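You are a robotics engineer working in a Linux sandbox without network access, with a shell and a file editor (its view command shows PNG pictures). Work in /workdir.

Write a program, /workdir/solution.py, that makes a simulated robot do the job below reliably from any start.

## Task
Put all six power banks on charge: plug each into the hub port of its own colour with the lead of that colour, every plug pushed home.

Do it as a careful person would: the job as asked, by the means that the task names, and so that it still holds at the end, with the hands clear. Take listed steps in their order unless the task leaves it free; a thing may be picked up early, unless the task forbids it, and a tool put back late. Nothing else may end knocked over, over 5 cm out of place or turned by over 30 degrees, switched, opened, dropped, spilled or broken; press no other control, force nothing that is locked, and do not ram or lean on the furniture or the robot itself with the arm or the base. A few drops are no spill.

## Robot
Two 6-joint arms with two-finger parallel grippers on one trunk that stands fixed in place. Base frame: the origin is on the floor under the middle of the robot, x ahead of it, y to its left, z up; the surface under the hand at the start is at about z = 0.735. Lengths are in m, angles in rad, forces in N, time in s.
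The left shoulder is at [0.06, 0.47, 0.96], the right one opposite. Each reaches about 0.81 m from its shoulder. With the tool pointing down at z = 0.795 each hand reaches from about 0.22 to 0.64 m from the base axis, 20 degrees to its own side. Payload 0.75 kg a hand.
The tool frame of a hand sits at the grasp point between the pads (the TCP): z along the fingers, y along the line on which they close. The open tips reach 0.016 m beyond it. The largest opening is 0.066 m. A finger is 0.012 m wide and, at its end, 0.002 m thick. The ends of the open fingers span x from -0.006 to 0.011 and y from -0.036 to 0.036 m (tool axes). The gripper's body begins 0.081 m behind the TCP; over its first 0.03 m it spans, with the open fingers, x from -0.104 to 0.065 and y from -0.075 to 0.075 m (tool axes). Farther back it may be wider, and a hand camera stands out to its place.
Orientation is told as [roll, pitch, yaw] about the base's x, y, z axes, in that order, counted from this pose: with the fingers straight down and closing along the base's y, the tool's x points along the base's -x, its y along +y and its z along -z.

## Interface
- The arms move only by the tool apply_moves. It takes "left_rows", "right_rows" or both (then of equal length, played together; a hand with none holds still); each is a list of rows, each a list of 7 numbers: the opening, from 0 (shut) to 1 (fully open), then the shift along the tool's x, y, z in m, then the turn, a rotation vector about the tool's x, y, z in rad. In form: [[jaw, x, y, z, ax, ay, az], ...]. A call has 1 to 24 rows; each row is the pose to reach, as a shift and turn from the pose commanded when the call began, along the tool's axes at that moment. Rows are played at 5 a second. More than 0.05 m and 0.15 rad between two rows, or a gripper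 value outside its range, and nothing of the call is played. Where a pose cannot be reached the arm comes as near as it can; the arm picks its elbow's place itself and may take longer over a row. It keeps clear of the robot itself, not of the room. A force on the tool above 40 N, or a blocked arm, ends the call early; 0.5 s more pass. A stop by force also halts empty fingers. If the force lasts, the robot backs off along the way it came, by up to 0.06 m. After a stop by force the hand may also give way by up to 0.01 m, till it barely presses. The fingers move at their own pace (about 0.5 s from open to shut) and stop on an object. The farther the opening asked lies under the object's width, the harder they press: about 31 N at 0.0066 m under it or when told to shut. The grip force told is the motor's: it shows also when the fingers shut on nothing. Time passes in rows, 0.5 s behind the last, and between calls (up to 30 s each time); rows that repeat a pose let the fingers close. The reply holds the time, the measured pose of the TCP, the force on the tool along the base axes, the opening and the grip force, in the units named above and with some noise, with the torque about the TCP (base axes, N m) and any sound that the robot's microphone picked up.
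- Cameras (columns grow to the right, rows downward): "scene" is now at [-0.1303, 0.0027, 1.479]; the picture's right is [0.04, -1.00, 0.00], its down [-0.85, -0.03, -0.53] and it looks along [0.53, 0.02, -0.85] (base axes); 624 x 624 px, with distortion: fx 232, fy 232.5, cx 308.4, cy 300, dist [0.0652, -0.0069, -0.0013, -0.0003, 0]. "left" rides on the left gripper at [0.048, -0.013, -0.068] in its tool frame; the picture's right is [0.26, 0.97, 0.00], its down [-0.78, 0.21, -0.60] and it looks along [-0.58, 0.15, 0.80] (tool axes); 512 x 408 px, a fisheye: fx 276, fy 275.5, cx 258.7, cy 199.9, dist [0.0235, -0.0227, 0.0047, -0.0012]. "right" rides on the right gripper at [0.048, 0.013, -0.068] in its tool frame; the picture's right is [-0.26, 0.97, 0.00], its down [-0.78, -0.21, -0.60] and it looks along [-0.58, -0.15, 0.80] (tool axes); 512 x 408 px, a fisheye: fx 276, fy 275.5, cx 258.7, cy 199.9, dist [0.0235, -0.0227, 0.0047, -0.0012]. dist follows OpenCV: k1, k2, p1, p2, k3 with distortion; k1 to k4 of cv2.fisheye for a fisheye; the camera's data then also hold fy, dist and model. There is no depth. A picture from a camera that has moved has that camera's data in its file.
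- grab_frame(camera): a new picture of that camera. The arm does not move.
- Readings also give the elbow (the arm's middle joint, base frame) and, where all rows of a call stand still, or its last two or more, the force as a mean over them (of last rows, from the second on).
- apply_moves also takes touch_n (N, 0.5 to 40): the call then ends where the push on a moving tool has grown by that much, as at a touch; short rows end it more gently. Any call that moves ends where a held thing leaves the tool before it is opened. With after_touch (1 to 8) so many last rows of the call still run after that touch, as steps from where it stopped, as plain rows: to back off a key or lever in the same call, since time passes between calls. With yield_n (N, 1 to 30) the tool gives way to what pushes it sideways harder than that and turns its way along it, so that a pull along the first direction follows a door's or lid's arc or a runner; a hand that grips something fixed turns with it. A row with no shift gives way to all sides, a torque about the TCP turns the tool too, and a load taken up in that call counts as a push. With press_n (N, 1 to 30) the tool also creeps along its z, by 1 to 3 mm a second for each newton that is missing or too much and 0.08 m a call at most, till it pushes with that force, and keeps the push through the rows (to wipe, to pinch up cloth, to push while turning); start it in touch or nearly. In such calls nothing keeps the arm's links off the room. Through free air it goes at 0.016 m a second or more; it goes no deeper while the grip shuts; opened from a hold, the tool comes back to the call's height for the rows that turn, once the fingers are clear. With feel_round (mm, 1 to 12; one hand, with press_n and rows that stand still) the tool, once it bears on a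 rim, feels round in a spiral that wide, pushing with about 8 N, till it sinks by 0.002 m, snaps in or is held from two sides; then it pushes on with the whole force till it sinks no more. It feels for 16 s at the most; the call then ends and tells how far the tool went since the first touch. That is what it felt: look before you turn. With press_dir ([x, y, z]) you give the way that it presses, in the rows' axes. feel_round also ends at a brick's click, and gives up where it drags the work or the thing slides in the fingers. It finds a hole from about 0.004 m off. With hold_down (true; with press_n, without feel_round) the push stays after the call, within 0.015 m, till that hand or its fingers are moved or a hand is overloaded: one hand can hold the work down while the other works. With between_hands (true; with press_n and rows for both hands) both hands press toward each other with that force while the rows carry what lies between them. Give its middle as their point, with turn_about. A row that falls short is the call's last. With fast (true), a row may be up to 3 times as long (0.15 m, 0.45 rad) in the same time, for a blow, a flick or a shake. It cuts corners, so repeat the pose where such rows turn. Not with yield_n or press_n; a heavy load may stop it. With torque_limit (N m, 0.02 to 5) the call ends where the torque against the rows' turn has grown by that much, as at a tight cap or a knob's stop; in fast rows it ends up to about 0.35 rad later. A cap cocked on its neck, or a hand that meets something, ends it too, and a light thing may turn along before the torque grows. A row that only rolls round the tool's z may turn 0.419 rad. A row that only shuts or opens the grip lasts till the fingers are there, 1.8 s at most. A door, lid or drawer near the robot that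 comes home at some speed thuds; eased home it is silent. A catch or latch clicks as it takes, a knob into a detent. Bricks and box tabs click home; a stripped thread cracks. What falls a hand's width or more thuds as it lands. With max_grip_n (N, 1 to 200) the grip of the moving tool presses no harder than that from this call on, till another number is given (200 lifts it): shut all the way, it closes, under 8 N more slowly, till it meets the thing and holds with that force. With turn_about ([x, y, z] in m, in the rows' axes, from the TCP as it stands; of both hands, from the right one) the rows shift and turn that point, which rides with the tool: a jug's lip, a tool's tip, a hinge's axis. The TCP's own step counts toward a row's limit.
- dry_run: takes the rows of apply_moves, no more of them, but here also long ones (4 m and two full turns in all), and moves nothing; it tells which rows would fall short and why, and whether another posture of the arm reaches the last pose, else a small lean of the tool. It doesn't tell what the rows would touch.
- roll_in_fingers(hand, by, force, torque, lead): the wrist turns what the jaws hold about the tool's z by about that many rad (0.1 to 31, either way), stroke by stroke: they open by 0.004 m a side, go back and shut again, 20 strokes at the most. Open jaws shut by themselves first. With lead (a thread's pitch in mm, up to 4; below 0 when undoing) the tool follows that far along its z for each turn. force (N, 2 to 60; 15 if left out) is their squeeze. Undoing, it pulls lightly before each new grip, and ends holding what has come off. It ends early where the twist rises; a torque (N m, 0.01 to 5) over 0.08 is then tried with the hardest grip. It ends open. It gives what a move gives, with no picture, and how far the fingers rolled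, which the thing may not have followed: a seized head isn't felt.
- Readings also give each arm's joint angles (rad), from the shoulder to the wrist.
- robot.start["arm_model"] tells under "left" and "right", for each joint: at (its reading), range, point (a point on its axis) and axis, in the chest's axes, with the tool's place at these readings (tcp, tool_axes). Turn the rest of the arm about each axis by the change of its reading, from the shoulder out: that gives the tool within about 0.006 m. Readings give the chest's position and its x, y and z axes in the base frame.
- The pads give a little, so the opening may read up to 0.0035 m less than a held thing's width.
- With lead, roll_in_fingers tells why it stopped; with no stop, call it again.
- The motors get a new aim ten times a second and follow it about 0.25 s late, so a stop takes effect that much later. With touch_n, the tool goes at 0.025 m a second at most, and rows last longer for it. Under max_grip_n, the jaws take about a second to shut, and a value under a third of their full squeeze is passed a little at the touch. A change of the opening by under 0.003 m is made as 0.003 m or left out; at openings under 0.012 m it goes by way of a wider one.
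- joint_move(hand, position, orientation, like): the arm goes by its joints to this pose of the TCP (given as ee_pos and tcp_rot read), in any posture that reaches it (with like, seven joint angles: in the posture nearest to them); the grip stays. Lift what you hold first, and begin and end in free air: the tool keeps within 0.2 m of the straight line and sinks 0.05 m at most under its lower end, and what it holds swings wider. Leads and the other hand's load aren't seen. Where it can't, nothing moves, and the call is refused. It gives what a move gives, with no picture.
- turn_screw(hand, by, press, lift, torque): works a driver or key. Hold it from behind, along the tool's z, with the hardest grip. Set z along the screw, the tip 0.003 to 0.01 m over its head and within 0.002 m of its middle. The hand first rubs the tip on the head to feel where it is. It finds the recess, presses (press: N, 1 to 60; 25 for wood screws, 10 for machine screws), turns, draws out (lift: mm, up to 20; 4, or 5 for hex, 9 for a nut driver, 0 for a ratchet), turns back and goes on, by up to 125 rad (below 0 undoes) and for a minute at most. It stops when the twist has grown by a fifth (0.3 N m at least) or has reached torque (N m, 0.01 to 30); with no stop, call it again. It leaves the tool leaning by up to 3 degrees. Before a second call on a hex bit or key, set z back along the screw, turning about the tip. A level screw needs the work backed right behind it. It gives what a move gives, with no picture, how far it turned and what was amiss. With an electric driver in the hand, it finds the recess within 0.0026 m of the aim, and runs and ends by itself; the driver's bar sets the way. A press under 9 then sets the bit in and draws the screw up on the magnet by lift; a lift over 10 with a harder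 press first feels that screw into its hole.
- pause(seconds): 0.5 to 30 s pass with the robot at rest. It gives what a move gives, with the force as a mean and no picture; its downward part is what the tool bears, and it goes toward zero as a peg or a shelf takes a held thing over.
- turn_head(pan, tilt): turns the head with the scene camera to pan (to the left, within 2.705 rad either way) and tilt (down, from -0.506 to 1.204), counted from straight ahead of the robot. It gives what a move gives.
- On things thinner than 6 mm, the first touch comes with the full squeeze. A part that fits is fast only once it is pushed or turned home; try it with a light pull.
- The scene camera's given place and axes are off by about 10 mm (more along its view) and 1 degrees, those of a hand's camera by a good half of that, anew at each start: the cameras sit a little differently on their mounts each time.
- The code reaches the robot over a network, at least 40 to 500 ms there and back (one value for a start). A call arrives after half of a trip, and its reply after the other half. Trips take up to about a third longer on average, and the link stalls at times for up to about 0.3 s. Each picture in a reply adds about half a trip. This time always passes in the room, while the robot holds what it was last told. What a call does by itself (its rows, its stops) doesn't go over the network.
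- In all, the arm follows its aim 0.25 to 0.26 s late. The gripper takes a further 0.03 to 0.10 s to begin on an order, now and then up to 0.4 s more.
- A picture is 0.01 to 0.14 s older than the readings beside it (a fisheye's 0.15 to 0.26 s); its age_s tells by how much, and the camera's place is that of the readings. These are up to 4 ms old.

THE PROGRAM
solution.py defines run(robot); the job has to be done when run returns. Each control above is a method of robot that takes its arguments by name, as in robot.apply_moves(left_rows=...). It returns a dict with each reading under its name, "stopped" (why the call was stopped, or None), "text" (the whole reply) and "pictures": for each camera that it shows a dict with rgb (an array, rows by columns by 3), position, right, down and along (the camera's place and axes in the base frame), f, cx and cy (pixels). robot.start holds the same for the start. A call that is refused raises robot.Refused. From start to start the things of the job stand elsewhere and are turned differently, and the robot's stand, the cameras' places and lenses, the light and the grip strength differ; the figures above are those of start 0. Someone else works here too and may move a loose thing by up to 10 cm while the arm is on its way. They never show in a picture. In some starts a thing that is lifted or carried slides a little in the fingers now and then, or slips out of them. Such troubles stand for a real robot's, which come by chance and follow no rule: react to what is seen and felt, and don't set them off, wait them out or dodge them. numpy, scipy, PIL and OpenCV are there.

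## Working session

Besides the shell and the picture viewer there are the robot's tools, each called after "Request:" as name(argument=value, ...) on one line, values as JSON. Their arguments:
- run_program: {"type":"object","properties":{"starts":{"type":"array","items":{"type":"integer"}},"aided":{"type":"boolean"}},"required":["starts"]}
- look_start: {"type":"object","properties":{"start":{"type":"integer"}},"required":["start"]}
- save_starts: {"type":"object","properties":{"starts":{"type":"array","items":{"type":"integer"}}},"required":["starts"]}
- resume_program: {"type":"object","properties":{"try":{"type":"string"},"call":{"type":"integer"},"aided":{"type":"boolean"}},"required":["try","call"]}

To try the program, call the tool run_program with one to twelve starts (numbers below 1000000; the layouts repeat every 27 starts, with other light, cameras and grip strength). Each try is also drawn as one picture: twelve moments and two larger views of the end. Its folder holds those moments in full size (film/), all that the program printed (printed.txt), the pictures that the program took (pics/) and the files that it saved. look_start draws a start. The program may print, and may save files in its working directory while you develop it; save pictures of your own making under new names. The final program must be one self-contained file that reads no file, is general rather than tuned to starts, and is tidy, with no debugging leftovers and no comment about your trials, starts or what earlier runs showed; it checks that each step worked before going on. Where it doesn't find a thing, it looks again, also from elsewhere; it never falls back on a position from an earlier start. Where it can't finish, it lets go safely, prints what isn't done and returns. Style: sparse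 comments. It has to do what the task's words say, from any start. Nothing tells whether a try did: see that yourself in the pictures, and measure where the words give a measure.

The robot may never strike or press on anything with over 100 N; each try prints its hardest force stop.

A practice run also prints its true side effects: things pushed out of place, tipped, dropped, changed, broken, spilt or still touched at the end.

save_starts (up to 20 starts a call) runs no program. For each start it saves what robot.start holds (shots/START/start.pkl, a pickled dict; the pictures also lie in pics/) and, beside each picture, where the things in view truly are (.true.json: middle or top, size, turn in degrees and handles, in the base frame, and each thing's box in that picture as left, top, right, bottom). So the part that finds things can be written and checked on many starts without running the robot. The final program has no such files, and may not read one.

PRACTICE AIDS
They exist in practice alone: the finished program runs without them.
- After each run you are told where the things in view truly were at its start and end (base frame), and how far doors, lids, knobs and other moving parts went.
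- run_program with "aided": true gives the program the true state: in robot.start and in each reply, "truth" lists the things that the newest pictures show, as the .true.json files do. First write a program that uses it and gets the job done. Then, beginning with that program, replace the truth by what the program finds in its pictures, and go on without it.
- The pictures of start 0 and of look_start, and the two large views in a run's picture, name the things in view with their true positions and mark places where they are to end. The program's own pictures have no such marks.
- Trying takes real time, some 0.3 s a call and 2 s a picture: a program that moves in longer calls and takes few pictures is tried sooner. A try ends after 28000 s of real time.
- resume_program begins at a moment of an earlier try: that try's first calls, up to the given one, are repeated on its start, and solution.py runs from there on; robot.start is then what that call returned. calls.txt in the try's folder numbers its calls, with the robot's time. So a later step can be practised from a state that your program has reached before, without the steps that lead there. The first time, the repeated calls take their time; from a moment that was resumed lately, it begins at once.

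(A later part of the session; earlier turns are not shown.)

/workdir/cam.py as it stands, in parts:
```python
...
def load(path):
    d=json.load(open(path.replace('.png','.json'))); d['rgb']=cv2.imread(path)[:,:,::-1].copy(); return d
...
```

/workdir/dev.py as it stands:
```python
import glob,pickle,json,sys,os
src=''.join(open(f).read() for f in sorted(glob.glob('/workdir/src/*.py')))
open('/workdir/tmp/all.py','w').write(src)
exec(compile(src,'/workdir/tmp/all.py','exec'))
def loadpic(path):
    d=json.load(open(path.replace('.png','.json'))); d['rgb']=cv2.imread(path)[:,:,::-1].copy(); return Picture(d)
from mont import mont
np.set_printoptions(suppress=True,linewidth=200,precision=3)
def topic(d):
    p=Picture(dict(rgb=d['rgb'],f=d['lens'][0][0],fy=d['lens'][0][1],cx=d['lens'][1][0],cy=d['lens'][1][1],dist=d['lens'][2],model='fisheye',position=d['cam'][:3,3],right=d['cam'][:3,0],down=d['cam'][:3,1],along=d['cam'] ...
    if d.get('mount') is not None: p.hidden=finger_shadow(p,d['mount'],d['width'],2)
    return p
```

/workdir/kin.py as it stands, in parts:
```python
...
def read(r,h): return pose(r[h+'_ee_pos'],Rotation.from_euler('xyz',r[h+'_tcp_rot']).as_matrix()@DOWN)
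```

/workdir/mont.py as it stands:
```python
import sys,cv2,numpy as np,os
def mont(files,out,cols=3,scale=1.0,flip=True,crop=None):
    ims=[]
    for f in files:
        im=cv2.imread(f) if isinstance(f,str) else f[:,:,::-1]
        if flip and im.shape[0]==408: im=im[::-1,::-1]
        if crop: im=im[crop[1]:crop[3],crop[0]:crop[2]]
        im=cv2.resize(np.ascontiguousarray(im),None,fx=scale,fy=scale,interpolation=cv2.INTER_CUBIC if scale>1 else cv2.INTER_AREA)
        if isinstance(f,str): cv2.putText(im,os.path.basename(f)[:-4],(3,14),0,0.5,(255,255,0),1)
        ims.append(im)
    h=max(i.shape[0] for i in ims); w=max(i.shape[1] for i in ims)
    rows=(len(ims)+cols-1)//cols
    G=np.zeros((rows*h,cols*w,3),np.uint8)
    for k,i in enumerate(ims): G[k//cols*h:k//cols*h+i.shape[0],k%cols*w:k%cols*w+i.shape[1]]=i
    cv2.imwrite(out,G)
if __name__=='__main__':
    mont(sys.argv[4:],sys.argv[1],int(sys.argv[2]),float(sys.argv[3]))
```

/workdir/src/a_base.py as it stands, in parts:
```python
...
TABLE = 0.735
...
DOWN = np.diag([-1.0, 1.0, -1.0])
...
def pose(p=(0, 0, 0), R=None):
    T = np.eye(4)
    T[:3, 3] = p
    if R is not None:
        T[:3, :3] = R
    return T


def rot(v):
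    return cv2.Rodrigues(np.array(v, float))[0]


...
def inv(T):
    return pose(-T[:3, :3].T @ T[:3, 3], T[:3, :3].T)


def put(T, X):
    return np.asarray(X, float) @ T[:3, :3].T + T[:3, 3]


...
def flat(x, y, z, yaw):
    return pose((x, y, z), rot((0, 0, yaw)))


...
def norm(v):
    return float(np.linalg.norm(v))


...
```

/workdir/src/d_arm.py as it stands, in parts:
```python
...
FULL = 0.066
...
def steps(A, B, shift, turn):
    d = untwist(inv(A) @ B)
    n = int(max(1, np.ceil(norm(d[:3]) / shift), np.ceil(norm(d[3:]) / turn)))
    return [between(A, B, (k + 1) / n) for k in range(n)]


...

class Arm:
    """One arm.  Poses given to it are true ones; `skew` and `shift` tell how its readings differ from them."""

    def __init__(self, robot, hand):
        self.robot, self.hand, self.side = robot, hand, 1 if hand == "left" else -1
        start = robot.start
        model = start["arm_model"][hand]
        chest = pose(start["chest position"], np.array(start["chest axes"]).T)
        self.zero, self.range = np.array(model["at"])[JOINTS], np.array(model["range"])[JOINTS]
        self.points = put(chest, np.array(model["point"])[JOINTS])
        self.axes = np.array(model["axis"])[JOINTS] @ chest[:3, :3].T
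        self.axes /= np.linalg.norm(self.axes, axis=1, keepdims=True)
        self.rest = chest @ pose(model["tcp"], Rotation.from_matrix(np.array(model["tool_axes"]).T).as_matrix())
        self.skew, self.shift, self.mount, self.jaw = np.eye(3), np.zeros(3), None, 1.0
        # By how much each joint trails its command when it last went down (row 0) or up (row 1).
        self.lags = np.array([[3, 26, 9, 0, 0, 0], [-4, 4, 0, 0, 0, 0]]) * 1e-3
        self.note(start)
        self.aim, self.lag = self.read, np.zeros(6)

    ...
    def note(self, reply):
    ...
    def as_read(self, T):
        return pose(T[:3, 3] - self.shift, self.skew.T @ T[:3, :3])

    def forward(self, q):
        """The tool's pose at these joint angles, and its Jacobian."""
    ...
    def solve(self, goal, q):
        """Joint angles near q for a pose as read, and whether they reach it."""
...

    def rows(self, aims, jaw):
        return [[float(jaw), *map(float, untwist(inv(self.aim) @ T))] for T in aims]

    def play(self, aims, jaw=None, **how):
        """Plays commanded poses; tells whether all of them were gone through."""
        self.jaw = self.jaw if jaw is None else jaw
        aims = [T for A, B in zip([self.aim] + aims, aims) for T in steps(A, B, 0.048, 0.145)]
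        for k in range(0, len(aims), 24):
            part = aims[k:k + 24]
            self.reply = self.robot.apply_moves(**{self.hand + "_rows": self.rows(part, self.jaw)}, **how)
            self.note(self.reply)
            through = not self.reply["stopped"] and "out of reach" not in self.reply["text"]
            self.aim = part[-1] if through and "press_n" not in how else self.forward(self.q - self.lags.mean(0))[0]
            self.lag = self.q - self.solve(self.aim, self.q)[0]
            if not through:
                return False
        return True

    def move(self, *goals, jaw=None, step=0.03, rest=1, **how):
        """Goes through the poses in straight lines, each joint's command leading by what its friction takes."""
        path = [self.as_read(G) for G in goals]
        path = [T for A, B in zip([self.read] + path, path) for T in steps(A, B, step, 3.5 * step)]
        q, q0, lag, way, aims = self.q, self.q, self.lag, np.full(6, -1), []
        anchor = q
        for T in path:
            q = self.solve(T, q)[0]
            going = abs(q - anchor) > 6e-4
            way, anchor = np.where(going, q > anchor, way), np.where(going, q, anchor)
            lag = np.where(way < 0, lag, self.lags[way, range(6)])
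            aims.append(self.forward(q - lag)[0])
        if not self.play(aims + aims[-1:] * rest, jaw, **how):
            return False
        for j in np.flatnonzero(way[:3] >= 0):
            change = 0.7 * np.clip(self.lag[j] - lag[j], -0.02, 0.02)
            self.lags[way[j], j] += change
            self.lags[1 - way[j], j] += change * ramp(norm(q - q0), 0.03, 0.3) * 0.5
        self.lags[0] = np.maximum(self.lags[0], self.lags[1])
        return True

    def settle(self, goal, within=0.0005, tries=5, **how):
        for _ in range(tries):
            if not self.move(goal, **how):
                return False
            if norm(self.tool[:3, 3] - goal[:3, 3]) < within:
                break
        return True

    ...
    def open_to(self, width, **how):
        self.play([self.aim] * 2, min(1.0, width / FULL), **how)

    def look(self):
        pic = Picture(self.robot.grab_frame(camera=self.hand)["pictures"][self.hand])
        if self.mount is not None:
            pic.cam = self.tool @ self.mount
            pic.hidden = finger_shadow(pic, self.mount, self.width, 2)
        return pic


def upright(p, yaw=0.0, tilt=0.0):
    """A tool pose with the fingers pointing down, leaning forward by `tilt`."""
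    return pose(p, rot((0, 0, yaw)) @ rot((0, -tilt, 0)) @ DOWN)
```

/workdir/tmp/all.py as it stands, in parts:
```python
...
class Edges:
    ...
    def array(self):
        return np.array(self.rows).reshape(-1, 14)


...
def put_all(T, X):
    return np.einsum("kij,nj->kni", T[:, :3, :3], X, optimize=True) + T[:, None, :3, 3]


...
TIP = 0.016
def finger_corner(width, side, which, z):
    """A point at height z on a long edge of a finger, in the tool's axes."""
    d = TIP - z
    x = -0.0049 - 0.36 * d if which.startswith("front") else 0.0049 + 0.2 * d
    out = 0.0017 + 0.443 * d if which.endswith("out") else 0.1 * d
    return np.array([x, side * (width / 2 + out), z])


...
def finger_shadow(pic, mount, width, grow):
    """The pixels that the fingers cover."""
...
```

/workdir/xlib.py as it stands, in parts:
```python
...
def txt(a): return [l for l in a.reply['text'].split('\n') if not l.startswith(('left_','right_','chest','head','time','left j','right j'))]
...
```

```bash
cd /workdir; python3 - <<'EOF'
s=open('src/d_arm.py').read()
s=s.replace('''class Arm:
''','''def upright(p, yaw=0.0, tilt=0.0):
    """A tool pose with the fingers pointing down, leaning forward by `tilt`."""
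    return pose(p, rot((0, 0, yaw)) @ rot((0, -tilt, 0)) @ DOWN)


def trace(poses, shift, turn):
    return [T for A, B in zip(poses, poses[1:]) for T in steps(A, B, shift, turn)]


class Snag(Exception):
    """A step did not work."""


class Arm:
''')
s=s[:s.rindex("\n\ndef upright")]
s=s.replace('''    def rows(self, aims, jaw):''','''    def strain(self, poses):
        """How near each pose takes the arm to its limits: 0 at ease, 1 at a limit or where the wrist would flip."""
        T = np.array(poses)
        R, shoulder, elbow, wrist = self.skew.T @ T[:, :3, :3], *self.points[[1, 2, 4]]
        w = T[:, :3, 3] - self.shift - norm(self.rest[:3, 3] - wrist) * R[:, :, 2] - shoulder
        a, b, d = norm(elbow - shoulder), norm(wrist - elbow), np.linalg.norm(w, axis=1)
        rise = np.arcsin(w[:, 2] / d)
        upper = rise + np.arccos(np.clip((a * a + d * d - b * b) / (2 * a * d), -1, 1))
        fore = rise - np.arccos(np.clip((b * b + d * d - a * a) / (2 * b * d), -1, 1))
        F = Rotation.from_euler("ZY", np.c_[np.arctan2(w[:, 1], w[:, 0]), -fore]).as_matrix()
        M = F.transpose(0, 2, 1) @ R[:, :, ::-1] * (1, 1, -1)
        twisted, bent, rolled = np.arctan2(M[:, 1, 0], -M[:, 2, 0]), np.arccos(np.clip(M[:, 0, 0], -1, 1)), np.arctan2(M[:, 0, 1], M[:, 0, 2])
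        limits = ((d, a + b - 0.07, a + b - 0.006), (d, 0.2, 0.12), (upper, 0.3, 0.17), (bent, 0.5, 0.15), (bent, 1.9, 2.15),
                  (abs(twisted), 1.3, 2.5), (abs(rolled), 2.6, 2.97))
        return np.max([np.maximum((value - easy) / (end - easy), 0) for value, easy, end in limits], 0)

    def rows(self, aims, jaw):''')
s=s.replace('''        aims = [T for A, B in zip([self.aim] + aims, aims) for T in steps(A, B, 0.048, 0.145)]
''','''        aims = trace([self.aim] + aims, 0.048, 0.145)
''')
s=s.replace('''            through = not self.reply["stopped"] and "out of reach" not in self.reply["text"]
            self.aim = part[-1] if through and "press_n" not in how else self.forward(self.q - self.lags.mean(0))[0]
            self.lag = self.q - self.solve(self.aim, self.q)[0]
            if not through:
                return False
        return True
''','''            short = self.reply["stopped"] or "out of reach" in self.reply["text"]
            self.aim = self.read if short else part[-1]
            self.lag = self.q - self.solve(self.aim, self.q)[0]
            if short:
                self.adrift = True
                log('   SHORT', txt(self))  #D
                raise Snag(f"the {self.hand} hand was stopped")
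''')
s=s.replace('"""Plays commanded poses; tells whether all of them were gone through."""','"""Plays commanded poses."""')
s=s.replace('''        path = [self.as_read(G) for G in goals]
        path = [T for A, B in zip([self.read] + path, path) for T in steps(A, B, step, 3.5 * step)]
''','''        path = trace([self.read] + [self.as_read(G) for G in goals], step, 3.5 * step)
''')
s=s.replace('''        if not self.play(aims + aims[-1:] * rest, jaw, **how):
            return False
''','''        self.play(aims + aims[-1:] * rest, jaw, **how)
''')
s=s.replace('''        self.lags[0] = np.maximum(self.lags[0], self.lags[1])
        return True
''','''        self.lags[0] = np.maximum(self.lags[0], self.lags[1])
''')
s=s.replace('''            if not self.move(goal, **how):
                return False
''','''            self.move(goal, **how)
''')
s=s.replace('''                break
        return True

    def swing(self, goal, like):
        """Goes by the joints through free air."""
        T = self.as_read(goal)
        angles = Rotation.from_matrix(T[:3, :3] @ DOWN).as_euler("xyz")
        self.note(self.robot.joint_move(hand=self.hand, position=T[:3, 3].tolist(), orientation=angles.tolist(), like=np.insert(like, 2, 0.0).tolist()))
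        self.aim = T
''','''                break

    def swing(self, goal):
        """Goes by the joints through free air, into the posture that the arm began in."""
        T = self.as_read(goal)
        angles = Rotation.from_matrix(T[:3, :3] @ DOWN).as_euler("xyz")
        like = np.insert(self.solve(T, self.zero)[0], 2, 0.0)
        self.note(self.robot.joint_move(hand=self.hand, position=T[:3, 3].tolist(), orientation=angles.tolist(), like=like.tolist()))
        self.aim, self.adrift = T, False
''')
s=s.replace("self.aim, self.lag = self.read, np.zeros(6)","self.aim, self.lag, self.adrift = self.read, np.zeros(6), False")
s=s.replace('''        self.play([self.aim] * 2, min(1.0, width / FULL), **how)''','''        self.play([self.aim] * 2, width, **how)''')
s=s.replace("self.jaw = self.jaw if jaw is None else jaw","self.jaw = self.jaw if jaw is None else min(1.0, jaw / FULL)")
s=s.replace('''    def look(self):
''','''    def look(self, margin=2):
''').replace("finger_shadow(pic, self.mount, self.width, 2)","finger_shadow(pic, self.mount, self.width, margin)")
open('src/d_arm.py','w').write(s)
EOF
cat > src/e_room.py <<'EOF'


# ---------------------------------------------------------------- room for the hand

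HUB = (((0, -0.186, -0.02), (0.161, 0.186, 0.057)), ((0.04, -0.18, 0.05), (0.161, 0.18, 0.092)))
PLATFORM = ((-1, -1, 0.7), (0.175, 1, 0.835))


def lattice(lo, hi, spacing):
    return np.stack(np.meshgrid(*(np.linspace(a, b, int((b - a) / spacing) + 2) for a, b in zip(lo, hi))), -1).reshape(-1, 3)


def hand_points(width):
    """Points on the fingers, and points on the rest of the hand, in the tool's axes."""
    fingers = [finger_corner(width, side, which, z) for side in (1, -1) for which in ("front out", "back out") for z in np.linspace(TIP, -0.03, 6)]
    roots = lattice((-0.025, -width / 2 - 0.028, -0.06), (0.024, width / 2 + 0.028, -0.035), 0.02)
    bar = lattice((-0.04, -0.075, -0.15), (0.04, 0.075, -0.081), 0.03)
    spine = lattice((-0.104, -0.035, -0.17), (0.07, 0.035, -0.081), 0.035)
    camera = lattice((0.035, -0.035, -0.08), (0.07, 0.035, -0.06), 0.025)
    return np.array(fingers), np.vstack([roots, bar, spine, camera])


def box_gap(P, lo, hi):
    return np.linalg.norm(np.maximum(np.maximum(lo - P, P - hi), 0), axis=-1) + np.minimum(np.maximum(lo - P, P - hi).max(-1), 0)


def clearance(poses, width, station):
    """For each tool pose, the hand's distance from the hub and the platform, and but for the fingers from the table."""
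    fingers, rest = (put_all(np.array(poses), P) for P in hand_points(width))
    local = put(inv(station), np.concatenate([fingers, rest], 1))
    gaps = [box_gap(local, *box).min(1) for box in HUB] + [box_gap(rest, *PLATFORM).min(1), rest[..., 2].min(1) - TABLE]
    return np.min(gaps, 0)
EOF
cat > t_post.py <<'EOF'
from dev import *
class Rb: start=pickle.load(open('shots/0/start.pkl','rb'))
for h in ('left','right'):
    a=Arm(Rb,h)
    for T in (upright((.4,.1*a.side,.76),0,.45),upright((.35,.45*a.side,.76),0,.45),upright((.35,.2*a.side,.76),1.6*a.side,.45),upright((.5,-.05*a.side,.76),0,.6)):
        q,ok=a.solve(T,a.zero); print(h,q,ok,a.strain([T]),clearance([T],.03,flat(.6,0,TABLE,0)))
EOF
python3 t_post.py
```

```text
left [ 0.971  0.692  1.669 -0.662  0.622  1.484] True [0.] [0.046]
left [ 0.098  0.274  2.646  0.186 -0.23  -0.094] True [1.38] [0.046]
left [ 0.884  0.722  1.604 -0.29   1.194  2.641] True [0.115] [0.046]
left [ 1.009  1.222  0.035 -0.498  1.535  0.938] False [2.747] [0.035]
right [ 0.971  0.692  1.669 -0.662  0.623  1.486] True [0.] [0.046]
right [ 0.098  0.274  2.648 -2.954  0.232  3.047] True [1.378] [0.046]
right [ 0.884  0.723  1.603 -0.289  1.194  2.642] True [0.118] [0.046]
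right [ 1.009  1.222  0.035 -0.498  1.536  0.938] False [2.747] [0.035]
```

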